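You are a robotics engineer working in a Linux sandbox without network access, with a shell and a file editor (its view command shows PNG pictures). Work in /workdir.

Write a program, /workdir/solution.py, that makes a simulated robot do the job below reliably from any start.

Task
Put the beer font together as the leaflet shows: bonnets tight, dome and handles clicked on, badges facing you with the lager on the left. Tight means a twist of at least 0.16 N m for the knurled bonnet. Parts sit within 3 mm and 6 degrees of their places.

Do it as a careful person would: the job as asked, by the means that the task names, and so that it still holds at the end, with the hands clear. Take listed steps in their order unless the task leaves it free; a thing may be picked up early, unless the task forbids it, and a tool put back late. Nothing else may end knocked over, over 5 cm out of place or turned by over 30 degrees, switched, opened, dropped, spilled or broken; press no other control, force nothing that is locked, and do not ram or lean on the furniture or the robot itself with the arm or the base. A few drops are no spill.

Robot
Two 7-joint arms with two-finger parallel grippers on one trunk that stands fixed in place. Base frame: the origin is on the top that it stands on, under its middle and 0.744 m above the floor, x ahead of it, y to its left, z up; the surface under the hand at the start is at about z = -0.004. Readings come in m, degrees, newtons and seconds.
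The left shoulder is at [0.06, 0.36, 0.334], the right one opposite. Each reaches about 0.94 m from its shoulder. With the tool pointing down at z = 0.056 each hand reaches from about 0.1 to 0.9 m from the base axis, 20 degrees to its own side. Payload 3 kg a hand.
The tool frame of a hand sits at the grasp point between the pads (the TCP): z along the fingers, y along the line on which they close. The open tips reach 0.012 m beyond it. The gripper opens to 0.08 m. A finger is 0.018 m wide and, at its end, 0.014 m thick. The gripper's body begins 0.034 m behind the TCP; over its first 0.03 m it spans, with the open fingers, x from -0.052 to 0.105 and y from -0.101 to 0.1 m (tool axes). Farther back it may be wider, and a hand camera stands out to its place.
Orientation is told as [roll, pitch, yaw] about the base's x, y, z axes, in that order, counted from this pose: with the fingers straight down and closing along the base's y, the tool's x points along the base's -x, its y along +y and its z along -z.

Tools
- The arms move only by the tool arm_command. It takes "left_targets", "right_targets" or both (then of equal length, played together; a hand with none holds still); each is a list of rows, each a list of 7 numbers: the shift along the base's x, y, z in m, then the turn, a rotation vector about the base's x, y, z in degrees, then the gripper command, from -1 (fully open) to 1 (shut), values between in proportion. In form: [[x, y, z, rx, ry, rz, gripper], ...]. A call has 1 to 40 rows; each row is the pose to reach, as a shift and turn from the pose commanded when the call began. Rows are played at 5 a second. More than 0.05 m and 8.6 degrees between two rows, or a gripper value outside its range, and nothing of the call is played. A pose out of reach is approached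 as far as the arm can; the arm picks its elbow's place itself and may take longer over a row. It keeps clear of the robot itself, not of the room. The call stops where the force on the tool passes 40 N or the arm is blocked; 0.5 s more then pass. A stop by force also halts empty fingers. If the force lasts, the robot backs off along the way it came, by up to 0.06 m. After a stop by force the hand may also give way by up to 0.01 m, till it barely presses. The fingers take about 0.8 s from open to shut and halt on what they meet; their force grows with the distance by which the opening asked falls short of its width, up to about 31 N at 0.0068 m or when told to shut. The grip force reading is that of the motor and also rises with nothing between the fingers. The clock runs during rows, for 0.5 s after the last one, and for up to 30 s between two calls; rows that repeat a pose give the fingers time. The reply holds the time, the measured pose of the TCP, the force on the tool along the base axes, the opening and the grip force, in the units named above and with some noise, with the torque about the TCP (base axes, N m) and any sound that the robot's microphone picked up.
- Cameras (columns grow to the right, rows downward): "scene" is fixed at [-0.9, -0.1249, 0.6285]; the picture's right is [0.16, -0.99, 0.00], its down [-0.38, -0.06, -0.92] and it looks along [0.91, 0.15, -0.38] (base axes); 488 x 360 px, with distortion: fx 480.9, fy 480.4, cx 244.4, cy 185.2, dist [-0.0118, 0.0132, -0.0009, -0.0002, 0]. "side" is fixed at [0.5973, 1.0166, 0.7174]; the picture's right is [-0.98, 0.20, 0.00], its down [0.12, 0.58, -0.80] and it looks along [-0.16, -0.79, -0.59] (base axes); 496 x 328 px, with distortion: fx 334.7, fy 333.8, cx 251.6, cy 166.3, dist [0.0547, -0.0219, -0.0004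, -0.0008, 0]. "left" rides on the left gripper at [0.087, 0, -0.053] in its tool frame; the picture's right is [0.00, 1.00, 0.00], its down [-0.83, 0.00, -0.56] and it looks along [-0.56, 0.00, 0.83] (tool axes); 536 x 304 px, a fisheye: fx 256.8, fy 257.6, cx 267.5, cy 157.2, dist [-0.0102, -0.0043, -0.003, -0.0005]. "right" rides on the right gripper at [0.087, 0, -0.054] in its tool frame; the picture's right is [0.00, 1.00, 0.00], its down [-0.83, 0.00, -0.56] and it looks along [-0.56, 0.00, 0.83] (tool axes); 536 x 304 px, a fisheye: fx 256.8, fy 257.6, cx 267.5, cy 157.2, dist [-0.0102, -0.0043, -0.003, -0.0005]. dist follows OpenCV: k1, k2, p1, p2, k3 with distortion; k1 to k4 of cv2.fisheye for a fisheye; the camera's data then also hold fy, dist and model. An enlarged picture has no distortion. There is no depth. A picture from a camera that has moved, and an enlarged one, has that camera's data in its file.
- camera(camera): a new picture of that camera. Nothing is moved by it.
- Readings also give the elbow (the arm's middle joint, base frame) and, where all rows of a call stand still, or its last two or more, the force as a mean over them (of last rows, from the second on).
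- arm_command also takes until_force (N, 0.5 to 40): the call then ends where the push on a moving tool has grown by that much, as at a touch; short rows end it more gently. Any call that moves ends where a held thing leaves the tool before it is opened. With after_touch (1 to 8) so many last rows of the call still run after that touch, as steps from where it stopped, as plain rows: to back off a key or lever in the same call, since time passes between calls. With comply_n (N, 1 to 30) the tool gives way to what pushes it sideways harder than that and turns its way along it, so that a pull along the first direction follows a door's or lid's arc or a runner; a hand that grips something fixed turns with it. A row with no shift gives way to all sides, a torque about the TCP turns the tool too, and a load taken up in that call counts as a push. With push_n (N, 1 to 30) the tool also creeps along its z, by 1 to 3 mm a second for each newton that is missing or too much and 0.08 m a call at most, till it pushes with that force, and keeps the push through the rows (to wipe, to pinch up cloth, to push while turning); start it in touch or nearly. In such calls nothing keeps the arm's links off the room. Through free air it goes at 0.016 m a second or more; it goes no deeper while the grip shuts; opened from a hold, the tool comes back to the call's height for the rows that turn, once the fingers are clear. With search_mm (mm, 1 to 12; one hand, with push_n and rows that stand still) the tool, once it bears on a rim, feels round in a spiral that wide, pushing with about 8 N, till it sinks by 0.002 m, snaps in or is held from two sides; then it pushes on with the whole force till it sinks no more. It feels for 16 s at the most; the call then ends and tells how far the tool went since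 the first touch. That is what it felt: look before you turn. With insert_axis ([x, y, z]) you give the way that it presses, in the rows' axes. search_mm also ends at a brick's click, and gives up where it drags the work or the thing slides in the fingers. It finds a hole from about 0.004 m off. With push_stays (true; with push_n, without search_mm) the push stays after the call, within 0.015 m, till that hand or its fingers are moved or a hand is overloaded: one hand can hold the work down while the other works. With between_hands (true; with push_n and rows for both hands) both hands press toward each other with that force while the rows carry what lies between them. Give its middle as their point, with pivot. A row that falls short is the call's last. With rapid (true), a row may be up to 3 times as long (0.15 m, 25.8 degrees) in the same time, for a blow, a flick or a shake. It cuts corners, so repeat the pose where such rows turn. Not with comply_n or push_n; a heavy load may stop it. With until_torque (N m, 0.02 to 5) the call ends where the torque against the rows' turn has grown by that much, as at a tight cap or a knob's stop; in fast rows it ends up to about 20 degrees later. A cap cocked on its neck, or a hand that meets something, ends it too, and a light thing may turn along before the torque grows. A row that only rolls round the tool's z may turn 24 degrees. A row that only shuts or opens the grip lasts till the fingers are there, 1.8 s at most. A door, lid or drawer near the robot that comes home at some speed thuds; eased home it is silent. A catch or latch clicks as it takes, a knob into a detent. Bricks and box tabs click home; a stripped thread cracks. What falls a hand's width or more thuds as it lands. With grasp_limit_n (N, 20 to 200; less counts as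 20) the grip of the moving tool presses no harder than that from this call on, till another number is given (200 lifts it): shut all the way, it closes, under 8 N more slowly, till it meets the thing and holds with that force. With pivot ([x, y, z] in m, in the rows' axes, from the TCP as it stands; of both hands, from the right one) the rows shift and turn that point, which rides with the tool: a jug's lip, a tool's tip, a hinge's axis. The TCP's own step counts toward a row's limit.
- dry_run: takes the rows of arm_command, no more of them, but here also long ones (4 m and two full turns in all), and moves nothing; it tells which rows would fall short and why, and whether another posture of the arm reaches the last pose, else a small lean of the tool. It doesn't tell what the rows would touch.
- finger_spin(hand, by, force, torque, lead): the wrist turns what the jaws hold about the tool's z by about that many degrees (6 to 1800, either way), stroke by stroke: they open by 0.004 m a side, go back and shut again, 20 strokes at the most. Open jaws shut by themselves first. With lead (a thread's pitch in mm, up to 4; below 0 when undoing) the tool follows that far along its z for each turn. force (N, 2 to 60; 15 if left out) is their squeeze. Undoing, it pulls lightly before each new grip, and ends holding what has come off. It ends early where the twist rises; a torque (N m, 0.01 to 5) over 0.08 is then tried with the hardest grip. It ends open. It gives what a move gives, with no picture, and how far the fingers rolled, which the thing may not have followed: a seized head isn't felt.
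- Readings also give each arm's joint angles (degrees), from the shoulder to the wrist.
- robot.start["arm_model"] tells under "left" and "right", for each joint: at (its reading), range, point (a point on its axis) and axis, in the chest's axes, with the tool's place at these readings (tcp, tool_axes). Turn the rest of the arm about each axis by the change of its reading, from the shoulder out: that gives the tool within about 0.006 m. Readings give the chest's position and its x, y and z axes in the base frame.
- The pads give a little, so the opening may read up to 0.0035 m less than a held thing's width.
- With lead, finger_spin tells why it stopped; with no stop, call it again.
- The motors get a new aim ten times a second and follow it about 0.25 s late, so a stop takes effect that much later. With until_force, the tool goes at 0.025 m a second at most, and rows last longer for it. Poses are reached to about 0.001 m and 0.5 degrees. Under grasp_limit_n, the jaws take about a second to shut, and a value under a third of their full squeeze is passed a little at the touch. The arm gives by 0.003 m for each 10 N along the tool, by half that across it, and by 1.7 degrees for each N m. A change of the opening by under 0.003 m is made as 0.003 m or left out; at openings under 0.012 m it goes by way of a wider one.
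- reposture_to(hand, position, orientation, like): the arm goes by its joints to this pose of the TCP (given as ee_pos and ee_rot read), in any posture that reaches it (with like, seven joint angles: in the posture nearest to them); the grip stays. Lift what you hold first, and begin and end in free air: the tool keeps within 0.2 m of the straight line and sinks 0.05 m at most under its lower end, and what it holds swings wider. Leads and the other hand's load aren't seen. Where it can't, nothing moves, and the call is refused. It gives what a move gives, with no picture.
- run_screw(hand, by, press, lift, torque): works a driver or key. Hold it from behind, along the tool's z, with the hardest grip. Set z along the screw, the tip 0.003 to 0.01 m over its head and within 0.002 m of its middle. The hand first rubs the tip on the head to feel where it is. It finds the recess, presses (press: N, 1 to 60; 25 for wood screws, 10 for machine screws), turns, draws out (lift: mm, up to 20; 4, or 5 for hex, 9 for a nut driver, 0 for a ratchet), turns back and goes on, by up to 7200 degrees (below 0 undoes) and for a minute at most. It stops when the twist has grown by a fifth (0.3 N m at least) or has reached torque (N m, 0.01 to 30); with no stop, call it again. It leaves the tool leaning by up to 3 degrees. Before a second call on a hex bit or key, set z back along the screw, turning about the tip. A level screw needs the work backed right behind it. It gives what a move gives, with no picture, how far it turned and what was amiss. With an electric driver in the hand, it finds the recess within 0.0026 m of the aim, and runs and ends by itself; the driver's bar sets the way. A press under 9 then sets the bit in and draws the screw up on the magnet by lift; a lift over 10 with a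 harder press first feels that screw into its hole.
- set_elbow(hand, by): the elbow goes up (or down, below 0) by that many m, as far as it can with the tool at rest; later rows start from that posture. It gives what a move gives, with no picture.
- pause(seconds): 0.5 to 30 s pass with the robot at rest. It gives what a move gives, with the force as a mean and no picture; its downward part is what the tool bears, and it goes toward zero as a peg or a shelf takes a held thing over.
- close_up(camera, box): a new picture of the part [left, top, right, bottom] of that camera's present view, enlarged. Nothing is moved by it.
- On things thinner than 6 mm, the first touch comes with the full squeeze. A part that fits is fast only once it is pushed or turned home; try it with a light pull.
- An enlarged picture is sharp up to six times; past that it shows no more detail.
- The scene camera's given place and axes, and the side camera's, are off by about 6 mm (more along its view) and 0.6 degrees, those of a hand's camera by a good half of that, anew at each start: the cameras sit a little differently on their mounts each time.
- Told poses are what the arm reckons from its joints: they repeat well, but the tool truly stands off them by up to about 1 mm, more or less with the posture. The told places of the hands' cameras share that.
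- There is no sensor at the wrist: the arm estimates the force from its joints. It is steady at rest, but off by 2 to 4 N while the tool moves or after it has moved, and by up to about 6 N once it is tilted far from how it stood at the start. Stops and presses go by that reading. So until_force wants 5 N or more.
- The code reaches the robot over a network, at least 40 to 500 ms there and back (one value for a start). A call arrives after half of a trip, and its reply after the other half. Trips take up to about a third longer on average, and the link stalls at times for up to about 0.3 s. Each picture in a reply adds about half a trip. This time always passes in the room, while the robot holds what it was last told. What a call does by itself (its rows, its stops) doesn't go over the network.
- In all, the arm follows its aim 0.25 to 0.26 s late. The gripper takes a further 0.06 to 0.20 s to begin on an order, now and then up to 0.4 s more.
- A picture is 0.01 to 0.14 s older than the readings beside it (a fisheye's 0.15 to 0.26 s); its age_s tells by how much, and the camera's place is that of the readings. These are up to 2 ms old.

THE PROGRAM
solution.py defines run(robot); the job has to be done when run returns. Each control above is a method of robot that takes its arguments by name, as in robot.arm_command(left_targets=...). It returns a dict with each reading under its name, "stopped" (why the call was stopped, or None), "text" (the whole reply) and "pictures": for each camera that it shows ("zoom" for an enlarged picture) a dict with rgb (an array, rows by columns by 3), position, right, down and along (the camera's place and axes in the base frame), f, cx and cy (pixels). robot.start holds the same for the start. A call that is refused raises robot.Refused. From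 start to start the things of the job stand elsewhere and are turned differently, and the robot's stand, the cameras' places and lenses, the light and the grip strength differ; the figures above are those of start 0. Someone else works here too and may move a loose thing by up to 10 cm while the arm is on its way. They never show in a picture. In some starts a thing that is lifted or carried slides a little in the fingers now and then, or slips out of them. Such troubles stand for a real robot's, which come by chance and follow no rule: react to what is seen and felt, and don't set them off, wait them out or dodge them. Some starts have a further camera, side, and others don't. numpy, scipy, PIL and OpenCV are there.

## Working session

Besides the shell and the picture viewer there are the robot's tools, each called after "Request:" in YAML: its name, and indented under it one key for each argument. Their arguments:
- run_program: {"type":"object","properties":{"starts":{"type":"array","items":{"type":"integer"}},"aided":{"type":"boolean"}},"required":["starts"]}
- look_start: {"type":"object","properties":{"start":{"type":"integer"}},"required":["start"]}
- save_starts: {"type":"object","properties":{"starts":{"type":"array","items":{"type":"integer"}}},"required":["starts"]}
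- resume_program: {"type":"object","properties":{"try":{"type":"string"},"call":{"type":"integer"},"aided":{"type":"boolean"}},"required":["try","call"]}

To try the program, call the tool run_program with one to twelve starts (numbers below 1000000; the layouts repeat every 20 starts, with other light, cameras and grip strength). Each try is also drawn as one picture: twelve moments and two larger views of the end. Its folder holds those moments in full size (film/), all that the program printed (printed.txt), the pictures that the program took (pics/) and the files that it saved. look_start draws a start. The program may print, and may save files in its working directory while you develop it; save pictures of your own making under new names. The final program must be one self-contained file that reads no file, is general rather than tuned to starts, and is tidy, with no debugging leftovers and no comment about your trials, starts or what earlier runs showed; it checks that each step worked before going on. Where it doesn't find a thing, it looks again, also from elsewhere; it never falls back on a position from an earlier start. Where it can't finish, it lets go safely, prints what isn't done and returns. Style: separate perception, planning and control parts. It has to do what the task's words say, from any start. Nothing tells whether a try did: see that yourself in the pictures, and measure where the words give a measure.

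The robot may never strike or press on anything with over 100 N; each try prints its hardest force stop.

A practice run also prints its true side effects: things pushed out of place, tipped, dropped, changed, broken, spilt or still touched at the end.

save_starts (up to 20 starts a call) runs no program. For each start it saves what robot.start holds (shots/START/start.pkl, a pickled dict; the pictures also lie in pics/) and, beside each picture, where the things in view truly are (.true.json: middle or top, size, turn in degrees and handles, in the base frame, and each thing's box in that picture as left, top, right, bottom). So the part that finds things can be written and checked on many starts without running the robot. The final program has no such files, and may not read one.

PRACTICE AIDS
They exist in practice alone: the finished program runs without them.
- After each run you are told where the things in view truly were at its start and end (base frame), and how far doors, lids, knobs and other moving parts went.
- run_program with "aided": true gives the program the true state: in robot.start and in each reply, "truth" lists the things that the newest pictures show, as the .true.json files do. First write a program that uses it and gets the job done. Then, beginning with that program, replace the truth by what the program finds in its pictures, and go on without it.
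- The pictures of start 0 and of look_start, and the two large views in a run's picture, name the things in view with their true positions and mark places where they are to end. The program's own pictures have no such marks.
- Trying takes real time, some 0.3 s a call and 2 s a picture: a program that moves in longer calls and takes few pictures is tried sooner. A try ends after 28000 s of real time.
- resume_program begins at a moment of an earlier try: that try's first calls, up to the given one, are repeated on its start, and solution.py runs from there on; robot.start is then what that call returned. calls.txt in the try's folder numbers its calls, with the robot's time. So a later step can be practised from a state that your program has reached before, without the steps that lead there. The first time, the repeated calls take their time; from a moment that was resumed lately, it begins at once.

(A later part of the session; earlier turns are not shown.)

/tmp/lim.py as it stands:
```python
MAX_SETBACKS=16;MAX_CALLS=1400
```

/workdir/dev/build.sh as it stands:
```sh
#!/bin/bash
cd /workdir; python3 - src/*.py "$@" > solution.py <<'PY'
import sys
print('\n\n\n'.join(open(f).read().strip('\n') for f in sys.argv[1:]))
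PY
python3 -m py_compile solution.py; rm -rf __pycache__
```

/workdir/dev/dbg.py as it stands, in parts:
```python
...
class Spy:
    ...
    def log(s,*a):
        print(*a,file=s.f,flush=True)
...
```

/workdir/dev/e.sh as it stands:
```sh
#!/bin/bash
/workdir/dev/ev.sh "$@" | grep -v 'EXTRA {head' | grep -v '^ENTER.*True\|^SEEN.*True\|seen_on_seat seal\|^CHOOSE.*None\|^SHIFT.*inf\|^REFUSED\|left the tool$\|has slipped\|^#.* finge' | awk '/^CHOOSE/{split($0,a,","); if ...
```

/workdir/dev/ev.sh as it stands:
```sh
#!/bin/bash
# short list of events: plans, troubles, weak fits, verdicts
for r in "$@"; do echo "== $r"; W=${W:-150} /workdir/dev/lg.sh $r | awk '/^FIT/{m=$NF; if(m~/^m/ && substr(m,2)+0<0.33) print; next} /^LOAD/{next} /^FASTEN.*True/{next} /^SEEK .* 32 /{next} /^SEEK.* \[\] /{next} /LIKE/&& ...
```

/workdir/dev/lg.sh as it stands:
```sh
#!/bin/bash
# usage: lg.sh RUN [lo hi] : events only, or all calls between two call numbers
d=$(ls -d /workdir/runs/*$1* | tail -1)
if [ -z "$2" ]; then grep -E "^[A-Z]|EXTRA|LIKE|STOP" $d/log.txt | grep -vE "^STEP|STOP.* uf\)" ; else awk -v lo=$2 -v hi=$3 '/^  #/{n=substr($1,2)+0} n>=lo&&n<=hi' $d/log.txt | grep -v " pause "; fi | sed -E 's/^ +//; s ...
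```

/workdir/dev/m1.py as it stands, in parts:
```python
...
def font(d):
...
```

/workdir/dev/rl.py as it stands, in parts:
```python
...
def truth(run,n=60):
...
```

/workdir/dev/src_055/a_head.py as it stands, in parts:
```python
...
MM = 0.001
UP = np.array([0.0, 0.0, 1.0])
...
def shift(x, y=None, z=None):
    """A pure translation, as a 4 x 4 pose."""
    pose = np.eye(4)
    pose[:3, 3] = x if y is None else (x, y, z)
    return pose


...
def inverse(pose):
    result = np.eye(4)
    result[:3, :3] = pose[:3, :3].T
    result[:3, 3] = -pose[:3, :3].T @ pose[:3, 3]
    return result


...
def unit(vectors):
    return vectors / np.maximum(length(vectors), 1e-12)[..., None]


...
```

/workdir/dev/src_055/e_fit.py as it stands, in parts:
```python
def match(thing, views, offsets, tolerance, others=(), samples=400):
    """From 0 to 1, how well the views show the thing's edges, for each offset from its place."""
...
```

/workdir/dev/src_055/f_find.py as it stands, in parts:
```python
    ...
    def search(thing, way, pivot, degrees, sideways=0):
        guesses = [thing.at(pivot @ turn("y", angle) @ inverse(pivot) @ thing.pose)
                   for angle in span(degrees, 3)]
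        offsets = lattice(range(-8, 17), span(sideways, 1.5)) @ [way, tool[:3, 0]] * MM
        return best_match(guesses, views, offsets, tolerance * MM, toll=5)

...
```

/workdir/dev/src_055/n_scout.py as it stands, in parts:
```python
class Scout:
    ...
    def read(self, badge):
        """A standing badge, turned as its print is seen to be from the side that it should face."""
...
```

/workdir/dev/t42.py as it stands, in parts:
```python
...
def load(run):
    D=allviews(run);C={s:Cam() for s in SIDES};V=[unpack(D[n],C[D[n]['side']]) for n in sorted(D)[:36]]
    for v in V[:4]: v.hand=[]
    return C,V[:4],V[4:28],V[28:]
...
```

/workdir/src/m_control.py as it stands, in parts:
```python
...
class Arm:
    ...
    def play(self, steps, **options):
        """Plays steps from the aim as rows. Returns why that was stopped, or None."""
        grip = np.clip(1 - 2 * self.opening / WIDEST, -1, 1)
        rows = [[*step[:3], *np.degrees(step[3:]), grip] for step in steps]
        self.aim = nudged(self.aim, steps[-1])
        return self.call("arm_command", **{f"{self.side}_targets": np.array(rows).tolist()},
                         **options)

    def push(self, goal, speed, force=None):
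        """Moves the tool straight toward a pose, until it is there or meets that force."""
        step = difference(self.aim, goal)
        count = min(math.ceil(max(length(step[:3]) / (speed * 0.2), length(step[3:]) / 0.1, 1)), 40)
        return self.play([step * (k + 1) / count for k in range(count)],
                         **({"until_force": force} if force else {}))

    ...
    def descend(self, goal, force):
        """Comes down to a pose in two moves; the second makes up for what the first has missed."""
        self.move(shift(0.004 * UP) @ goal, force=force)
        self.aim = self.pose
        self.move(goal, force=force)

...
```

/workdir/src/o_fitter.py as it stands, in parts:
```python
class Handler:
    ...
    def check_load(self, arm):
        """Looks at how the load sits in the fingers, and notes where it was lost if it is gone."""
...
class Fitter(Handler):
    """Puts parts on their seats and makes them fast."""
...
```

View /workdir/v/a.png

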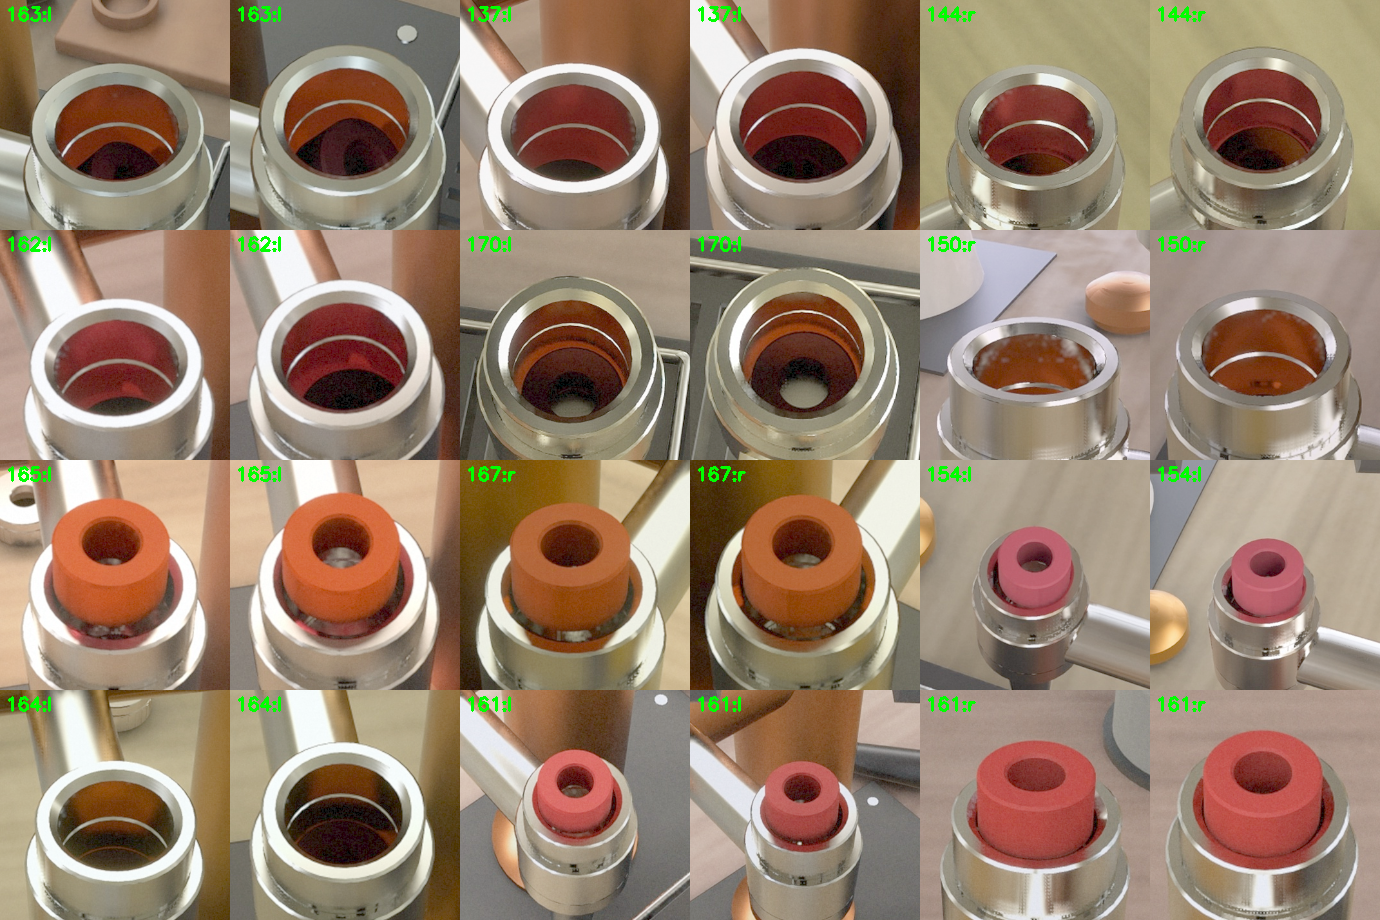

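```bash
cd /workdir; grep -h "^SEEN.*seal" runs/05[569]*/log.txt runs/06[12]*/log.txt | grep -v '\[0., 0., 0.\]' | sed -E 's/.*array\(//; s/\).*//; s/ //g' | tr '\n' ' '; echo; sed -n 160,200p src/i_plan.py
cat > /tmp/exp.py <<'E'
SKIP=('drip tray','drip grid','left piston','left bonnet');STOP_AT='right piston'
def _enter(self, arm, step, font, seat, lower_in):
    self.check_load(arm)
    seated = seat @ inverse(arm.load.pose)
    hover = shift(((step.mouth - step.seat[2]) * font.scale + 4) * MM * UP) @ seated
    arm.descend(hover, self.BUMP)
    if step.title.startswith('left'):
        arm.push(seated, 0.001, self.TOUCH)
    else:
        arm.push(shift(0.001*UP)@seated, 0.01, self.TOUCH)
        arm.play(np.array([(0.0012*math.cos(a),0.0012*math.sin(a),0,0,0,0) for a in np.linspace(0,math.tau,13)]+[np.zeros(6)]))
        arm.push(seated, 0.005, self.TOUCH)
    return True
Fitter.enter=_enter
E
dev/build.sh /tmp/lim.py /tmp/exp.py dev/dbg.py
```

```text
[0.,-0.,0.] [-0.,-0.,0.] [0.,-0.,0.] [-0.03,-0.38,1.75] [0.35,-0.76,2.64] [0.,0.,-0.] [-0.,-0.,0.] [-1.29,-1.51,0.61] [0.73,-0.28,3.9] [0.11,-0.51,1.39] [1.44,0.67,2.43] [0.84,-0.15,4.54] [-0.26,-1.23,2.16] [0.,0.,-0.] [-0.2,-0.1,4.18] [-1.21,1.98,1.96] [-0.,-0.,0.] [0.53,-0.16,1.47] [0.,-0.,-0.] [0.86,0.14,0.86] [-0.93,0.41,0.67] [-0.,-0.,0.] [0.24,-0.49,1.46] [-0.,0.,0.] [0.,0.,-0.] [-0.,-0.,-0.] [0.7,-0.23,0.49] [-0.17,-0.27,1.41] [-0.,0.,0.] [-0.,0.,0.] [-0.08,-0.61,1.43] [-0.22,-0.75,2.08] [0.,-0.,0.] [-0.37,-0.79,2.27] [-0.,-0.,0.] [-0.,0.,-0.] [-0.,-0.,0.] [-0.23,0.04,4.08] [0.86,-0.79,2.23] [-0.,0.,0.] [0.,-0.,0.] [0.,0.,-0.] [0.,-0.,-0.] [-0.,0.,0.] [-0.,0.,-0.] [-0.,-0.,0.] [-0.94,0.78,2.83] [-0.25,-1.36,2.09] [-0.,-0.,-0.] [0.02,0.9,1.23] [0.2,0.43,4.48] [0.77,-0.75,2.56] [0.19,2.5,5.4] [0.26,2.9,3.49] [-1.11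,0.37,0.14] [-0.,0.,0.] [0.26,0.3,2.33] [-0.65,0.27,2.81] [0.91,-0.15,0.6] [-0.,-0.,0.] [-0.32,0.34,2.62] [0.,-0.,-0.] [-0.,-0.,0.] [1.96,2.4,9.26] [1.,2.44,2.12] [0.54,-0.58,4.23] [0.4,-0.02,1.3] [0.74,-0.04,1.67] [-0.,-0.,-0.] [-0.,0.,-0.] [2.51,4.43,4.57] [0.67,-0.1,2.28] [-1.31,-1.39,1.03] [0.56,0.08,1.45] [-1.34,-0.65,1.9] [-1.68,-0.56,2.98] [0.08,0.94,2.16] [0.52,0.08,2.57] [0.11,-0.47,1.54] [-0.,0.,0.] [-0.,-0.,0.] [-0.,0.,-0.] 
    for floor, yaw, aside in lattice((-4, -1, 1), (0, 180), either_way(0, 3, 6)):
        yield Hold(endwise @ from_above(floor, 0, yaw, aside), top,
                   MAKESHIFT + 2.5 + floor / 4 + abs(aside) / 10)


def ring_holds(size, floor, width, top):
    """Holds on a seal, a bonnet or the dome. The last ones serve to right it."""
    for tilt in (0, 10, -10, 20, -20, 30):
        yield Hold(from_above(floor * size, tilt), width, (abs(tilt) + slant(tilt)) / 16)
    for tilt in (-30, 40, 50, 60):
        yield Hold(from_above(floor * size - 2, tilt, depth=PAD_MIDDLE), width,
                   MAKESHIFT + abs(tilt) / 50)
    for tilt in (-30, -25, -20, -10, 0, 15, 25, 35, 45):
        yield from sweeping(from_above(floor * size, tilt), size, width)
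    for height, tilts in ((top * size / 2 + 3.5, either_way(45, 60, 75, 90, 110, 130)),
                          (top * size - 14, (-125, -130, -135, -155, 150, 155, 180))):
        for tilt in tilts:
            yield Hold(from_aside(height, width * size / 2 - 1.5, tilt), width, MAKESHIFT + 1.5)


def holds(part):
    """The ways to hold a part, but for those that its symmetry adds."""
    size = part.scale
    drawn = {"tray": tray_holds(size), "grid": grid_holds(),
             "lager badge": badge_holds(size), "cider badge": badge_holds(size),
             "piston": rod_holds(size, 50, 15, 38, 4.8, 12),
             "handle": rod_holds(size, 72, 24, 44, 8, 24),
             "seal": ring_holds(size, 3.5, 15.4, 9), "bonnet": ring_holds(size, 5, 34, 14.7),
             "dome": ring_holds(size, 9.5, 52, 28)}[part.kind]
    body = body_points(0.02)
    return [hold._replace(width=hold.width * size * MM) for hold in drawn
            if part.distance(apply(part.pose @ hold.grip, body)).min() > 0.002]


def present_hold(arm):
    return Hold(inverse(arm.load.pose), arm.width + 0.0015)


def lean_of(part, step=90):
    """How far a part leans, in whole steps. A badge that leans on its face counts as below zero."""
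    lean = step * round(angle_between(part.axis, UP) / step)
```

Request:
run_program:
  starts: [133,137,139,144,149,150,162,163]
  aided: true

```text
start 133: the program ran to its end; ended at 393 s after 244 calls; force stops 0; side effects: none; picture: runs/063_start133/film.png
truly, at the start (base frame, m): steel drip tray middle [0.218, 0.549, 0.002], turned 53.0 degrees; black drip grid middle [0.161, -0.026, 0.0], turned 116.0 degrees; red seat seal middle [0.153, 0.163, -0.005], turned 39.0 degrees; white piston middle [0.263, -0.112, 0.015], turned 108.0 degrees; yellow lager badge middle [0.349, -0.046, 0.029], turned -84.0 degrees; red seat seal middle [0.224, 0.339, -0.005], turned -134.0 degrees; white piston middle [0.519, -0.157, 0.015], turned -158.0 degrees; green cider badge middle [0.36, -0.144, 0.029], turned -84.0 degrees; knurled bonnet middle [0.462, 0.22, -0.002], turned 35.0 degrees; black tap handle middle [0.42, 0.061, 0.002], turned 99.0 degrees; knurled bonnet middle [0.289, 0.364, -0.002], turned 151.0 degrees; black tap handle middle [0.515, -0.072, 0.002], turned -162.0 degrees; copper dome cap middle [0.379, 0.46, 0.004], turned -65.0 degrees; font leaflet middle [0.551, 0.513, 0.116], turned -84.0 degrees
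truly, at the end (base frame, m): steel drip tray middle [0.218, 0.549, 0.002], turned 53.0 degrees; black drip grid middle [0.161, -0.026, 0.0], turned 116.0 degrees; red seat seal middle [0.296, 0.232, 0.203], turned 68.0 degrees; white piston middle [0.263, -0.112, 0.015], turned 108.0 degrees; yellow lager badge middle [0.349, -0.046, 0.029], turned -84.0 degrees; red seat seal middle [0.31, 0.109, 0.178], turned 37.0 degrees; white piston middle [0.519, -0.157, 0.015], turned -158.0 degrees; green cider badge middle [0.36, -0.144, 0.029], turned -84.0 degrees; knurled bonnet middle [0.462, 0.22, -0.002], turned 35.0 degrees; black tap handle middle [0.42, 0.061, 0.002], turned 99.0 degrees; knurled bonnet middle [0.289, 0.364, -0.002], turned 151.0 degrees; black tap handle middle [0.515, -0.072, 0.002], turned -162.0 degrees; copper dome cap middle [0.379, 0.46, 0.004], turned -65.0 degrees
left seal: done
right seal: done

start 137: the program ran to its end; ended at 235 s after 135 calls; force stops 0; side effects: none; picture: runs/063_start137/film.png
truly, at the start (base frame, m): steel drip tray middle [0.169, 0.171, 0.01], turned -55.0 degrees; black drip grid middle [0.221, -0.377, 0.008], turned -106.0 degrees; red seat seal middle [0.436, 0.118, 0.002], turned 134.0 degrees; white piston middle [0.462, -0.247, 0.024], turned -109.0 degrees; yellow lager badge middle [0.334, -0.333, 0.039], turned -86.0 degrees; red seat seal middle [0.113, -0.086, 0.002], turned -172.0 degrees; white piston middle [0.353, -0.527, 0.024], turned 153.0 degrees; green cider badge middle [0.34, -0.44, 0.039], turned -86.0 degrees; knurled bonnet middle [0.339, 0.051, 0.005], turned -98.0 degrees; black tap handle middle [0.367, -0.281, 0.02], turned -6.0 degrees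; knurled bonnet middle [0.366, 0.137, 0.005], turned 10.0 degrees; black tap handle middle [0.462, -0.345, 0.015], turned 43.0 degrees; copper dome cap middle [0.332, 0.27, 0.012], turned -46.0 degrees; font leaflet middle [0.573, 0.25, 0.13], turned -86.0 degrees
truly, at the end (base frame, m): steel drip tray middle [0.169, 0.171, 0.01], turned -55.0 degrees; black drip grid middle [0.221, -0.377, 0.008], turned -106.0 degrees; red seat seal middle [0.297, -0.051, 0.203], turned 96.0 degrees; white piston middle [0.462, -0.247, 0.024], turned -109.0 degrees; yellow lager badge middle [0.334, -0.333, 0.039], turned -86.0 degrees; red seat seal middle [0.306, -0.185, 0.203], turned 100.0 degrees; white piston middle [0.353, -0.527, 0.024], turned 153.0 degrees; green cider badge middle [0.34, -0.44, 0.039], turned -86.0 degrees; knurled bonnet middle [0.339, 0.051, 0.005], turned -98.0 degrees; black tap handle middle [0.367, -0.281, 0.02], turned -6.0 degrees; knurled bonnet middle [0.366, 0.137, 0.005], turned 10.0 degrees; black tap handle middle [0.462, -0.345, 0.015], turned 43.0 degrees; copper dome cap middle [0.332, 0.27, 0.012], turned -46.0 degrees
left seal: done
right seal: done

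start 139: the program ran to its end; ended at 305 s after 146 calls; force stops 0; side effects: none; picture: runs/063_start139/film.png
truly, at the start (base frame, m): steel drip tray middle [0.299, 0.411, 0.003], turned 179.0 degrees; black drip grid middle [0.157, -0.124, 0.001], turned -23.0 degrees; red seat seal middle [0.487, -0.097, -0.005], turned -14.0 degrees; white piston middle [0.434, -0.309, 0.027], turned 143.0 degrees; yellow lager badge middle [0.35, -0.151, 0.031], turned -95.0 degrees; red seat seal middle [0.516, 0.023, -0.005], turned 36.0 degrees; white piston middle [0.519, -0.041, 0.017], turned -84.0 degrees; green cider badge middle [0.341, -0.254, 0.031], turned -95.0 degrees; knurled bonnet middle [0.283, 0.221, -0.001], turned -10.0 degrees; black tap handle middle [0.477, -0.162, 0.008], turned 67.0 degrees; knurled bonnet middle [0.446, 0.268, -0.001], turned -16.0 degrees; black tap handle middle [0.504, -0.291, 0.003], turned 137.0 degrees; copper dome cap middle [0.358, 0.292, 0.005], turned 118.0 degrees; font leaflet middle [0.654, 0.387, 0.118], turned -98.0 degrees; pillar candle middle [0.945, -0.183, 0.155], turned 85.0 degrees
truly, at the end (base frame, m): steel drip tray middle [0.299, 0.411, 0.003], turned 179.0 degrees; black drip grid middle [0.157, -0.124, 0.001], turned -23.0 degrees; red seat seal middle [0.354, 0.132, 0.213], turned -123.0 degrees; white piston middle [0.434, -0.309, 0.027], turned 143.0 degrees; yellow lager badge middle [0.35, -0.151, 0.031], turned -95.0 degrees; red seat seal middle [0.343, 0.006, 0.187], turned -139.0 degrees; white piston middle [0.519, -0.041, 0.017], turned -84.0 degrees; green cider badge middle [0.341, -0.254, 0.031], turned -95.0 degrees; knurled bonnet middle [0.283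, 0.221, -0.001], turned -10.0 degrees; black tap handle middle [0.477, -0.162, 0.008], turned 67.0 degrees; knurled bonnet middle [0.446, 0.268, -0.001], turned -16.0 degrees; black tap handle middle [0.504, -0.291, 0.003], turned 137.0 degrees; copper dome cap middle [0.358, 0.292, 0.005], turned 118.0 degrees
left seal: done
right seal: done

start 144: the program ran to its end; ended at 286 s after 173 calls; force stops 0; side effects: none; picture: runs/063_start144/film.png
truly, at the start (base frame, m): steel drip tray middle [0.144, 0.19, 0.001], turned 92.0 degrees; black drip grid middle [0.157, -0.225, -0.001], turned 0.0 degrees; red seat seal middle [0.137, 0.005, -0.006], turned 86.0 degrees; white piston middle [0.513, -0.027, 0.014], turned -157.0 degrees; yellow lager badge middle [0.303, -0.187, 0.027], turned -96.0 degrees; red seat seal middle [0.341, 0.299, -0.006], turned 44.0 degrees; white piston middle [0.445, -0.032, 0.014], turned -147.0 degrees; green cider badge middle [0.294, -0.28, 0.027], turned -96.0 degrees; knurled bonnet middle [0.534, 0.025, -0.003], turned 91.0 degrees; black tap handle middle [0.256, 0.018, 0.007], turned -3.0 degrees; knurled bonnet middle [0.402, 0.328, -0.003], turned -90.0 degrees; black tap handle middle [0.432, -0.183, 0.001], turned -20.0 degrees; copper dome cap middle [0.388, 0.214, 0.003], turned -32.0 degrees; font leaflet middle [0.627, 0.302, 0.123], turned -99.0 degrees
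truly, at the end (base frame, m): steel drip tray middle [0.144, 0.19, 0.001], turned 92.0 degrees; black drip grid middle [0.157, -0.225, -0.001], turned 0.0 degrees; red seat seal middle [0.299, -0.021, 0.169], turned 86.0 degrees; white piston middle [0.513, -0.027, 0.014], turned -157.0 degrees; yellow lager badge middle [0.303, -0.187, 0.027], turned -96.0 degrees; red seat seal middle [0.31, 0.095, 0.169], turned -170.0 degrees; white piston middle [0.445, -0.032, 0.014], turned -147.0 degrees; green cider badge middle [0.294, -0.28, 0.027], turned -96.0 degrees; knurled bonnet middle [0.534, 0.025, -0.003], turned 91.0 degrees; black tap handle middle [0.256, 0.018, 0.007], turned -3.0 degrees; knurled bonnet middle [0.402, 0.328, -0.003], turned -90.0 degrees; black tap handle middle [0.432, -0.183, 0.001], turned -20.0 degrees; copper dome cap middle [0.388, 0.214, 0.003], turned -32.0 degrees
left seal: the seal is not where it was
left seal: done
right seal: done

start 149: the program ran to its end; ended at 248 s after 134 calls; force stops 0; side effects: none; picture: runs/063_start149/film.png
truly, at the start (base frame, m): steel drip tray middle [0.086, 0.193, 0.006], turned -3.0 degrees; black drip grid middle [0.111, -0.199, 0.004], turned 139.0 degrees; white piston middle [0.517, -0.125, 0.018], turned 33.0 degrees; yellow lager badge middle [0.356, -0.247, 0.031], turned -86.0 degrees; white piston middle [0.329, -0.527, 0.018], turned -123.0 degrees; green cider badge middle [0.363, -0.341, 0.031], turned -86.0 degrees; knurled bonnet middle [0.521, 0.076, 0.002], turned 95.0 degrees; black tap handle middle [0.494, -0.197, 0.006], turned -81.0 degrees; knurled bonnet middle [0.397, 0.176, 0.002], turned -92.0 degrees; black tap handle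 middle [0.423, -0.261, 0.038], turned -86.0 degrees; copper dome cap middle [0.295, 0.166, 0.008], turned -128.0 degrees; font leaflet middle [0.565, 0.367, 0.118], turned -87.0 degrees; pillar candle middle [0.937, -0.053, 0.171], turned 94.0 degrees
truly, at the end (base frame, m): steel drip tray middle [0.086, 0.193, 0.006], turned -3.0 degrees; black drip grid middle [0.111, -0.199, 0.004], turned 139.0 degrees; white piston middle [0.517, -0.125, 0.018], turned 33.0 degrees; yellow lager badge middle [0.356, -0.247, 0.031], turned -86.0 degrees; red seat seal middle [0.324, -0.085, 0.197], turned -170.0 degrees; white piston middle [0.329, -0.527, 0.018], turned -123.0 degrees; green cider badge middle [0.363, -0.341, 0.031], turned -86.0 degrees; knurled bonnet middle [0.521, 0.076, 0.002], turned 95.0 degrees; black tap handle middle [0.494, -0.197, 0.006], turned -81.0 degrees; knurled bonnet middle [0.397, 0.176, 0.002], turned -92.0 degrees; black tap handle middle [0.423, -0.261, 0.038], turned -86.0 degrees; copper dome cap middle [0.295, 0.166, 0.008], turned -128.0 degrees
left seal: done
right seal: done

start 150: the program ran to its end; ended at 316 s after 146 calls; force stops 0; side effects: none; picture: runs/063_start150/film.png
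truly, at the start (base frame, m): steel drip tray middle [0.099, 0.172, 0.01], turned -13.0 degrees; black drip grid middle [0.218, -0.286, 0.008], turned -90.0 degrees; red seat seal middle [0.321, 0.148, 0.003], turned -73.0 degrees; white piston middle [0.577, -0.146, 0.024], turned 44.0 degrees; yellow lager badge middle [0.371, -0.199, 0.039], turned -87.0 degrees; red seat seal middle [0.235, 0.016, 0.003], turned -92.0 degrees; white piston middle [0.345, -0.036, 0.012], turned -5.0 degrees; green cider badge middle [0.377, -0.304, 0.039], turned -87.0 degrees; knurled bonnet middle [0.479, 0.156, 0.006], turned 179.0 degrees; black tap handle middle [0.382, -0.089, 0.016], turned 133.0 degrees; knurled bonnet middle [0.404, 0.264, 0.006], turned -17.0 degrees; black tap handle middle [0.46, -0.111, 0.01], turned -104.0 degrees; copper dome cap middle [0.237, 0.375, 0.013], turned 12.0 degrees; font leaflet middle [0.609, 0.307, 0.125], turned -86.0 degrees
truly, at the end (base frame, m): steel drip tray middle [0.099, 0.172, 0.01], turned -13.0 degrees; black drip grid middle [0.218, -0.286, 0.008], turned -90.0 degrees; red seat seal middle [0.345, -0.049, 0.199], turned 14.0 degrees; white piston middle [0.577, -0.146, 0.024], turned 44.0 degrees; yellow lager badge middle [0.371, -0.199, 0.039], turned -87.0 degrees; red seat seal middle [0.336, 0.084, 0.226], turned -139.0 degrees; white piston middle [0.345, -0.036, 0.012], turned -5.0 degrees; green cider badge middle [0.377, -0.304, 0.039], turned -87.0 degrees; knurled bonnet middle [0.479, 0.156, 0.006], turned 179.0 degrees; black tap handle middle [0.382, -0.089, 0.016], turned 133.0 degrees; knurled bonnet middle [0.404, 0.264, 0.006], turned -17.0 degrees; black tap handle middle [0.46, -0.111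, 0.01], turned -104.0 degrees; copper dome cap middle [0.237, 0.375, 0.013], turned 12.0 degrees
left seal: done
right seal: done

start 162: the program ran to its end; ended at 224 s after 136 calls; force stops 0; side effects: none; picture: runs/063_start162/film.png
truly, at the start (base frame, m): steel drip tray middle [0.254, 0.193, 0.006], turned 29.0 degrees; black drip grid middle [0.077, -0.166, 0.004], turned -147.0 degrees; red seat seal middle [0.249, -0.138, -0.002], turned -51.0 degrees; white piston middle [0.494, -0.423, 0.02], turned -18.0 degrees; yellow lager badge middle [0.332, -0.225, 0.035], turned -97.0 degrees; red seat seal middle [0.151, -0.051, -0.002], turned 80.0 degrees; white piston middle [0.38, -0.462, 0.02], turned -117.0 degrees; green cider badge middle [0.319, -0.331, 0.035], turned -97.0 degrees; knurled bonnet middle [0.407, 0.155, 0.002], turned 32.0 degrees; black tap handle middle [0.381, -0.204, 0.017], turned 97.0 degrees; knurled bonnet middle [0.416, 0.246, 0.002], turned 171.0 degrees; black tap handle middle [0.458, -0.262, 0.011], turned -56.0 degrees; copper dome cap middle [0.395, 0.364, 0.009], turned -143.0 degrees; font leaflet middle [0.623, 0.321, 0.125], turned -98.0 degrees
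truly, at the end (base frame, m): steel drip tray middle [0.254, 0.193, 0.006], turned 29.0 degrees; black drip grid middle [0.043, -0.108, 0.004], turned -147.0 degrees; red seat seal middle [0.332, -0.074, 0.198], turned 66.0 degrees; white piston middle [0.494, -0.423, 0.02], turned -18.0 degrees; yellow lager badge middle [0.332, -0.225, 0.035], turned -97.0 degrees; white piston middle [0.38, -0.462, 0.02], turned -117.0 degrees; green cider badge middle [0.319, -0.331, 0.035], turned -97.0 degrees; knurled bonnet middle [0.407, 0.155, 0.002], turned 32.0 degrees; black tap handle middle [0.381, -0.204, 0.017], turned 97.0 degrees; knurled bonnet middle [0.416, 0.246, 0.002], turned 171.0 degrees; black tap handle middle [0.458, -0.262, 0.011], turned -56.0 degrees; copper dome cap middle [0.395, 0.364, 0.009], turned -143.0 degrees
left seal: done
right seal: done

start 163: the program ran to its end; ended at 336 s after 193 calls; force stops 0; side effects: none; picture: runs/063_start163/film.png
truly, at the start (base frame, m): steel drip tray middle [0.407, 0.444, 0.007], turned -85.0 degrees; black drip grid middle [0.208, -0.219, 0.004], turned 64.0 degrees; red seat seal middle [0.513, 0.38, -0.001], turned -108.0 degrees; white piston middle [0.542, -0.129, 0.02], turned -25.0 degrees; yellow lager badge middle [0.347, -0.077, 0.035], turned -94.0 degrees; red seat seal middle [0.169, 0.443, -0.001], turned -108.0 degrees; white piston middle [0.474, -0.277, 0.02], turned 170.0 degrees; green cider badge middle [0.339, -0.183, 0.035], turned -94.0 degrees; knurled bonnet middle [0.56, 0.106, 0.002], turned 68.0 degrees; black tap handle middle [0.497, -0.031, 0.006], turned -48.0 degrees; knurled bonnet middle [0.407, 0.289, 0.002], turned 44.0 degrees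; black tap handle middle [0.469, -0.14, 0.012], turned -63.0 degrees; copper dome cap middle [0.298, 0.295, 0.009], turned -71.0 degrees; font leaflet middle [0.654, 0.486, 0.126], turned -94.0 degrees; pillar candle middle [0.944, -0.104, 0.162], turned 86.0 degrees
truly, at the end (base frame, m): steel drip tray middle [0.407, 0.444, 0.007], turned -85.0 degrees; black drip grid middle [0.208, -0.219, 0.004], turned 64.0 degrees; red seat seal middle [0.349, 0.207, 0.197], turned -9.0 degrees; white piston middle [0.542, -0.129, 0.02], turned -25.0 degrees; yellow lager badge middle [0.347, -0.077, 0.035], turned -94.0 degrees; red seat seal middle [0.34, 0.075, 0.197], turned 129.0 degrees; white piston middle [0.474, -0.277, 0.02], turned 170.0 degrees; green cider badge middle [0.339, -0.183, 0.035], turned -94.0 degrees; knurled bonnet middle [0.56, 0.106, 0.002], turned 68.0 degrees; black tap handle middle [0.497, -0.031, 0.006], turned -48.0 degrees; knurled bonnet middle [0.407, 0.289, 0.002], turned 44.0 degrees; black tap handle middle [0.469, -0.14, 0.012], turned -63.0 degrees; copper dome cap middle [0.298, 0.295, 0.009], turned -71.0 degrees
left seal: done
right seal: the seal is not where it was
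right seal: done
```

```bash
cd /workdir; cd dev; cat > t3.py <<'E'
import glob,re,numpy as np
for d in sorted(glob.glob('/workdir/runs/063*')):
    L=open(d+'/log.txt').read().split('\n')
    T={int(l.split(' ',1)[0]):l.split(' ',1)[1] for l in open(d+'/truth.txt')}
    g=lambda l:re.search(r'#(\d+) .* (\[[^\[\]]*\]) F (\[[^\]]*\]) w (\S+) (\S+).* R (\[[^\]]*\])',l)
    for i,l in enumerate(L):
        if re.match(r'ENTER \w+ seal',l):
            side=l.split()[1];pre=[x for x in L[:i] if g(x)][-2 if side=='left' else -4:];post=[x for x in L[i:] if g(x)][:1]
            print(d[-3:],side,re.sub(' +',' ',l[l.index('['):]),'R',g(pre[0]).group(6))
            p0=np.array(eval(g(pre[0]).group(2)))
            print('   ',' | '.join(f"{(np.array(eval(g(x).group(2)))-p0).round(1).tolist()} F{eval(g(x).group(3))[2]}{'S' if 'STOP' in x else ''}" for x in pre+post).replace(', ',','))
            n=int(g(post[0]).group(1));out=[]
            for k in [max(k for k in T if k<=n),min(k for k in T if k>n)]:
                c=[x for x in eval(T[k]) if 'seal' in x['name'] and np.linalg.norm(np.array(x['centre'])[:2]*1e3-p0[:2])<20]
                out.append((k-n,(np.array(c[0]['centre'])*1e3-p0).round(1).tolist(),c[0].get('tilt',0)) if c else None)
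            print('   ',out)
E
python3 t3.py; grep -m1 -o "{[^{]*seal[^}]*}" ../runs/063_start133/truth.txt | head -1
```

```text
133 left [0.55 0.5 3.29] true-belief [-1.9 -0.4 -0.3] tilt 2/0 R [0.2, 0.2, 176.5]
    [0.0,0.0,0.0] F1.7 | [0.3,0.7,-4.6] F2.8S | [0.3,0.7,-4.6] F2.1
    [(0, [-2.0, 0.3, -16.6], 2), (1, [-2.0, 0.3, -16.6], 2)]
133 right [ 0.39 -0.2 3.4 ] true-belief [-0.5 0.9 -0.4] tilt 1/0 R [0.0, -0.5, 36.8]
    [0.0,0.0,0.0] F-0.3 | [0.1,-0.1,-4.0] F1.3S | [0.5,-0.2,-3.7] F1.2 | [0.4,-0.2,-3.9] F1.4S | [0.4,-0.2,-3.9] F1.3
    [(0, [-2.5, -1.9, -40.0], 0), (1, [-2.5, -1.9, -40.0], 0)]
137 left [-0.09 -0.18 0.19] true-belief [-0.7 0.1 -0. ] tilt 1/0 R [0.0, -0.4, -26.3]
    [0.0,0.0,0.0] F1.8 | [-0.1,-0.1,-6.4] F3.5 | [0.2,0.3,-7.5] F1.2
    [(0, [-0.8, 0.6, -41.6], 0), (1, [-0.8, 0.6, -41.6], 0)]
137 right [-0.74 0.23 0.02] true-belief [-0.4 -0.3 -0. ] tilt 1/0 R [0.3, -0.5, 13.3]
    [0.0,0.0,0.0] F1.5 | [-0.7,-0.1,-6.1] F1.9 | [-1.2,-0.1,-6.2] F0.4 | [-1.1,0.0,-7.3] F1.2 | [-1.1,0.0,-7.3] F1.0
    [(0, [-1.3, -0.5, -42.5], 0), (1, [-1.3, -0.5, -42.5], 0)]
139 left [-0.22 0.03 1.87] true-belief [-0.2 0.3 0.8] tilt 2/0 R [0.0, -0.1, -15.0]
    [0.0,0.0,0.0] F1.3 | [-0.1,0.1,-5.3] F5.5 | [-0.1,0.1,-5.4] F1.3
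    [(0, [-0.7, 0.5, -15.2], 2), (1, [-0.7, 0.5, -15.2], 2)]
139 right [ 0.58 -0.3 0.49] true-belief [ 0.2 -0.1 -1.5] tilt 1/0 R [0.2, 29.5, -124.7]
    [0.0,0.0,0.0] F-0.4 | [0.4,0.1,-5.5] F0.3 | [0.3,-0.2,-5.9] F-0.5 | [0.3,-0.2,-5.9] F-0.5 | [0.7,-0.3,-6.3] F-0.8
    [(0, [1.5, 4.6, -44.2], 0), (1, [1.5, 4.6, -44.2], 0)]
144 left [-0.04 0.45 0.86] true-belief [-1.1 0.2 0.9] tilt 2/0 R [0.0, 0.3, -15.5]
    [0.0,0.0,0.0] F-0.5 | [-0.1,0.1,-5.8] F2.6 | [0.0,-0.1,-6.8] F0.2
    [(0, [-1.1, 0.2, -38.0], 0), (1, [-1.1, 0.2, -38.0], 0)]
144 right [ 0.44 -0.01 0.35] true-belief [0.3 0.1 1.1] tilt 2/0 R [0.3, 0.6, -175.6]
    [0.0,0.0,0.0] F0.3 | [-0.8,0.9,-5.7] F-0.8 | [-0.5,0.5,-5.6] F-1.0 | [-0.2,0.4,-6.5] F0.3 | [-0.3,0.3,-6.6] F-0.9
    [(0, [-0.2, 0.5, -38.6], 0), (1, [-0.2, 0.5, -38.6], 0)]
149 left [-0.17 -0.83 1.91] true-belief [ 0.4 -0.5 0.6] tilt 2/0 R [-0.1, 0.0, 154.1]
    [0.0,0.0,0.0] F0.3 | [0.1,-0.6,-4.5] F3.6 | [0.1,-0.6,-4.5] F-0.9
    [(0, [0.0, -0.8, -15.5], 2), (1, [0.0, -0.8, -15.5], 2)]
149 right [ 0.43 -0.69 1.57] true-belief [ 0.1 -0.5 0.5] tilt 2/0 R [-0.2, -0.5, 13.8]
    [0.0,0.0,0.0] F1.2 | [0.2,-0.1,-4.7] F2.6 | [0.7,-0.1,-5.1] F1.0 | [0.7,-0.1,-5.1] F3.2 | [0.6,0.0,-6.2] F0.0
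    [(0, [0.8, -0.3, -15.8], 2), (1, [0.8, -0.3, -15.8], 2)]
150 left [-0.28 0.45 3.45] true-belief [-0.4 0.9 0.3] tilt 1/0 R [0.0, 10.8, 133.0]
    [0.0,0.0,0.0] F1.3 | [0.3,-0.1,-4.0] F2.0S | [0.3,-0.2,-4.1] F1.5
    [(0, [0.9, -0.3, -16.2], 1), (1, [0.9, -0.3, -16.2], 1)]
150 right [ 0.57 -0.47 -0.04] true-belief [-1.4 -0.4 0.2] tilt 2/0 R [-0.1, -10.4, 3.2]
    [0.0,0.0,0.0] F0.7 | [-0.5,-0.3,-6.0] F2.5 | [-0.2,-0.3,-6.1] F1.1 | [-0.3,-0.4,-7.2] F1.6 | [-0.3,-0.4,-7.2] F1.5
    [(0, [0.5, -0.6, -44.5], 0), (1, [0.5, -0.6, -44.5], 0)]
162 left [-0.22 -0.13 1.18] true-belief [-0.8 -0.3 0.3] tilt 3/0 R [-0.4, 0.0, -36.6]
    [0.0,0.0,0.0] F-0.2 | [0.1,0.1,-6.2] F3.3 | [-0.6,-0.6,-6.0] F2.8
    [(0, [1.9, 0.5, -42.2], 0), (1, [1.9, 0.5, -42.2], 0)]
162 right [ 0.41 -0.1 1.12] true-belief [-0.7 0.1 0.2] tilt 1/0 R [-0.3, 0.2, 3.2]
    [0.0,0.0,0.0] F-0.3 | [0.3,0.8,-6.6] F0.8 | [0.2,0.8,-6.4] F-2.0 | [0.3,0.8,-6.5] F-2.0 | [0.3,0.7,-7.0] F-0.6
    [(0, [1.3, 0.8, -43.6], 0), (1, [1.3, 0.8, -43.6], 0)]
163 left [ 0.39 -0.17 -0.11] true-belief [ 0. -0.1 0.5] tilt 2/0 R [-0.1, -0.6, 105.9]
    [0.0,0.0,0.0] F0.2 | [-0.3,0.1,-7.2] F1.1 | [-0.3,0.1,-7.2] F1.0
    [(0, [-1.4, 1.0, -43.1], 0), (1, [-1.4, 1.0, -43.1], 0)]
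163 right [ 0.16 -0.11 1.09] true-belief [-0.5 -0.5 0.5] tilt 0/1 R [0.0, -11.3, 45.8]
    [0.0,0.0,0.0] F0.5 | [0.4,-0.1,-5.7] F0.0 | [0.3,0.0,-5.7] F0.4 | [0.3,0.0,-5.7] F2.5 | [0.3,0.4,-6.8] F0.4
    [(0, [2.4, 1.8, -42.6], 0), (1, [2.4, 1.8, -42.6], 0)]
{'name': 'red seat seal', 'centre': [0.153, 0.163, -0.005], 'size': [0.016, 0.015, 0.009], 'yaw': 39.0, 'tilt': 0, 'foot_top_z': [-0.01, -0.001]}
```

```bash
cd /workdir/dev; cat > t3.py <<'E'
import glob,re,sys,numpy as np
for d in sorted(glob.glob('/workdir/runs/%s*'%sys.argv[1])):
    L=open(d+'/log.txt').read().split('\n')
    T={int(l.split(' ',1)[0]):l.split(' ',1)[1] for l in open(d+'/truth.txt')}
    g=lambda l:re.search(r'#(\d+) .* (\[[^\[\]]*\]) F (\[[^\]]*\]) w (\S+) (\S+).* R (\[[^\]]*\])',l)
    C={int(g(l).group(1)):g(l) for l in L if g(l)}
    for i,l in enumerate(L):
        if re.match(r'ENTER \w+ seal',l):
            side=l.split()[1];n=int(g(next(x for x in L[i:] if g(x))).group(1));out=[]
            for k in range(n-int(sys.argv[2]),n+1):
                if k not in T or k not in C: continue
                p0=np.array(eval(C[k].group(2)))
                c=[x for x in eval(T[k]) if 'seal' in x['name'] and np.linalg.norm(np.array(x['centre'])[:2]*1e3-p0[:2])<20]
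                if c: out.append(f"{(np.array(c[0]['centre'])*1e3).round().astype(int).tolist()} y{c[0]['yaw']:.0f} t{c[0].get('tilt',0)} w{C[k].group(4)}/{C[k].group(5)}".replace(', ',','))
            print(d[-3:],side[0],' | '.join(out))
E
python3 t3.py 063 2; sed -n '/^188 /,/^189 /p' ../runs/062_start163/texts.txt | head -3; n=$(grep "^STEP.*right seal" ../runs/054_start132/log.txt | sed -E 's/.*@([0-9]+).*/\1/'); ./e.sh 054_start132 | grep -n -i seal | head; W=150 ./lg.sh 054_start132 $((n+10)) $((n+50)) | head -30
```

```text
133 l [296,232,208] y68 t2 w10.0/19.4 | [296,232,203] y68 t2 w10.0/19.7 | [296,232,203] y68 t2 w25.1/0.0
133 r [312,111,203] y37 t1 w10.3/18.4 | [312,111,203] y37 t1 w10.3/18.3 | [310,109,178] y37 t0 w25.4/0.0
137 l [297,-52,233] y97 t1 w11.9/18.6 | [297,-52,227] y97 t1 w11.9/18.3 | [297,-51,203] y96 t0 w27.7/0.1
137 r [305,-185,228] y102 t1 w11.5/18.7 | [305,-185,227] y102 t1 w11.5/18.3 | [306,-185,203] y100 t0 w26.6/0.0
139 l [354,132,218] y-123 t2 w11.7/18.7 | [354,132,213] y-123 t2 w11.7/18.4 | [354,132,213] y-123 t2 w27.7/0.1
139 r [344,4,209] y-125 t1 w11.3/17.3 | [344,4,209] y-125 t1 w11.3/17.4 | [343,6,187] y-139 t0 w26.5/0.0
144 l [311,95,196] y-171 t2 w10.1/19.2 | [310,95,191] y-171 t2 w10.1/19.6 | [310,95,169] y-170 t0 w26.1/0.1
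144 r [299,-21,191] y88 t2 w10.1/18.2 | [299,-21,191] y88 t2 w10.1/18.8 | [299,-21,169] y86 t0 w26.1/0.1
149 l [315,32,201] y47 t2 w9.8/17.5 | [315,31,197] y47 t2 w9.6/18.2 | [315,31,197] y47 t2 w25.6/0.1
149 r [324,-85,197] y-170 t2 w9.4/19.3 | [324,-85,197] y-170 t2 w9.4/19.3 | [324,-85,197] y-170 t2 w24.5/0.1
150 l [336,84,230] y-139 t2 w11.6/16.5 | [336,84,226] y-139 t1 w11.6/16.4 | [336,84,226] y-139 t1 w27.6/0.1
150 r [344,-49,225] y8 t2 w11.2/16.7 | [344,-49,223] y8 t2 w11.2/17.6 | [345,-49,199] y14 t0 w27.2/0.1
162 l [346,58,231] y-145 t3 w12.5/14.6 | [346,58,224] y-145 t3 w12.5/15.7 | [348,59,198] y-155 t0 w27.4/0.0
162 r [331,-74,225] y51 t1 w12.9/15.8 | [331,-74,224] y51 t1 w12.9/15.6 | [332,-74,198] y66 t0 w28.9/0.0
163 l [350,206,229] y-2 t2 w11.5/18.1 | [350,207,222] y-2 t2 w11.5/17.8 | [349,207,197] y-9 t0 w26.6/0.0
163 r [339,74,223] y129 t0 w11.5/18.5 | [339,74,223] y129 t0 w11.5/18.9 | [340,75,197] y129 t0 w27.6/0.0
3:FIT14 inspect seal g0.32>0.36 m0.00
4: seal is not where it was
5:SEEK seal 8 [(0.81,[377,150,-4],1.0)]
9:SHIFT seal 8.36 (left,3.75,[0.37,0.3,-0.01])
10:CHOOSE @373 right seal (left,tilt,-20,3.75,1,0.031)
#384 l 1x[1.2,1.7,1.6] [383.0,166.7,44.3] F [0.9,0.5,0.8] w 30.7 0.0  
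#385 l 8x[-4.4,-12.4,-33.5] uf=7 [378.5,154.2,10.7] F [0.6,0.0,1.6] w 30.7 0.1  
#386 l 3x[0.0,0.0,0.0] grasp_limit_n=20 [378.5,154.3,10.8] F [0.4,0.1,1.6] w 11.8 15.9  
#387 l 4x[0.3,0.5,35.0] [378.9,154.6,46.0] F [1.7,0.7,0.9] w 11.8 16.1  
#388 l 4x[4.8,13.8,37.2] [382.8,168.9,83.8] F [0.7,0.3,0.6] w 11.8 16.0  
FIT33 check_load seal [0.48 -0.14 0.24] [-0.03 2.91 0.01] s0.984 g0.20>0.32 m0.37
LOAD 
#391 repos l [408.7,130.0,332.5] F [1.2,1.4,0.7] w 11.5 17.0 [-9,-13,44,126,0,84,-148]  
#392 repos l [294.0,-59.4,309.0] F [2.4,1.2,0.1] w 11.5 17.3 [58,4,4,115,-5,84,-190]  
#395 l 4x[-0.3,0.2,-39.7] uf=12 [293.3,-58.7,269.6] F [0.5,1.3,0.9] w 11.5 16.9  
FIT34 font_near font [0.35 0.34 -0.79] [-0. -0. -0.01] s1.000 g0.27>0.33 
FIT35 check_load seal [-0.46 -0.03 0.16] [0.03 -3.22 -0.01] s1.009 g0.13>0.19 m0.30
LOAD 
#399 l 2x[-0.2,-0.5,-21.2] uf=12 [292.8,-59.8,248.9] F [0.8,1.2,1.6] w 11.5 16.7  
#400 l 1x[0.6,0.2,-4.8] uf=12 [293.5,-58.9,243.7] F [1.7,1.6,1.2] w 11.5 16.8  
#401 l 4x[0.0,0.0,-7.2] uf=7 [293.6,-59.7,240.8] F [0.0,-0.4,1.5] w 0.0 8.3  STOP row 4 (left uf) 
ENTER right seal True [0.16 -0.05 3.66] 
FASTEN right seal True
#402 l 3x[0.0,0.0,0.0] [294.1,-59.2,240.8] F [-0.4,-0.1,2.2] w 27.0 0.0  
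#403 l 4x[4.3,-12.6,32.2] uf=12 [297.8,-71.4,273.4] F [0.9,0.3,0.2] w 27.0 0.1  
#406 l 4x[0.0,0.0,40.0] uf=12 [298.0,-71.3,313.6] F [0.9,1.8,0.4] w 27.0 0.2  
FIT36 seen_on_seat seal [2.75 0.37 1.88] [-0.07 1.17 0.] s1.000 g-0.06>0.02 m0.02
SEEN right seal (True,([0.,0.,0.]),'')
STEP @408 right piston
CHOOSE @408 right piston ('left','tilt',-15,1.2,2.36,0.027) 3s
#409 l 3x[0.0,0.0,0.0] [298.0,-71.3,313.2] F [1.1,1.6,0.4] w 27.0 0.0  
#410 repos l [303.3,-129.2,294.5] F [1.1,1.3,0.6] w 27.0 0.0 [49,15,20,103,-12,84,-159]  
#411 repos l [262.1,-309.8,128.0] F [1.7,-0.1,1.6] w 27.0 0.0 [25,59,57,91,-40,53,-60]  
#414 l 6x[-11.3,-6.5,-48.4] uf=12 [250.7,-316.2,79.3] F [1.3,0.5,1.2] w 27.0 0.1  
FIT37 inspect piston [-1. 0.91 0.09] [0.39 -0.01 0.23] s1.000 g0.06>0.58 m0.57
```

```bash
cd /workdir; cat > /tmp/exp.py <<'E'
SKIP=('drip tray','drip grid','left piston','left bonnet');STOP_AT='right piston'
def _enter(self, arm, step, font, seat, lower_in):
    self.check_load(arm)
    seated = seat @ inverse(arm.load.pose)
    hover = shift(((step.mouth - step.seat[2]) * font.scale + 4) * MM * UP) @ seated
    arm.descend(hover, self.BUMP)
    arm.push(shift(0.0005*UP)@seated, 0.01, self.TOUCH)
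    y=unit(seated[:3,1]*[1,1,0]);x=np.cross(y,UP)
    if step.title.startswith('left'):
        arm.push(shift(0.0028*x)@arm.aim,0.005)
    else:
        arm.play(np.array([(0.0025*math.cos(a),0.0025*math.sin(a),0,0,0,0) for a in np.linspace(0,math.tau,13)]+[np.zeros(6)]))
    return True
Fitter.enter=_enter
E
dev/build.sh /tmp/lim.py /tmp/exp.py dev/dbg.py
```

```text
(no output)
```

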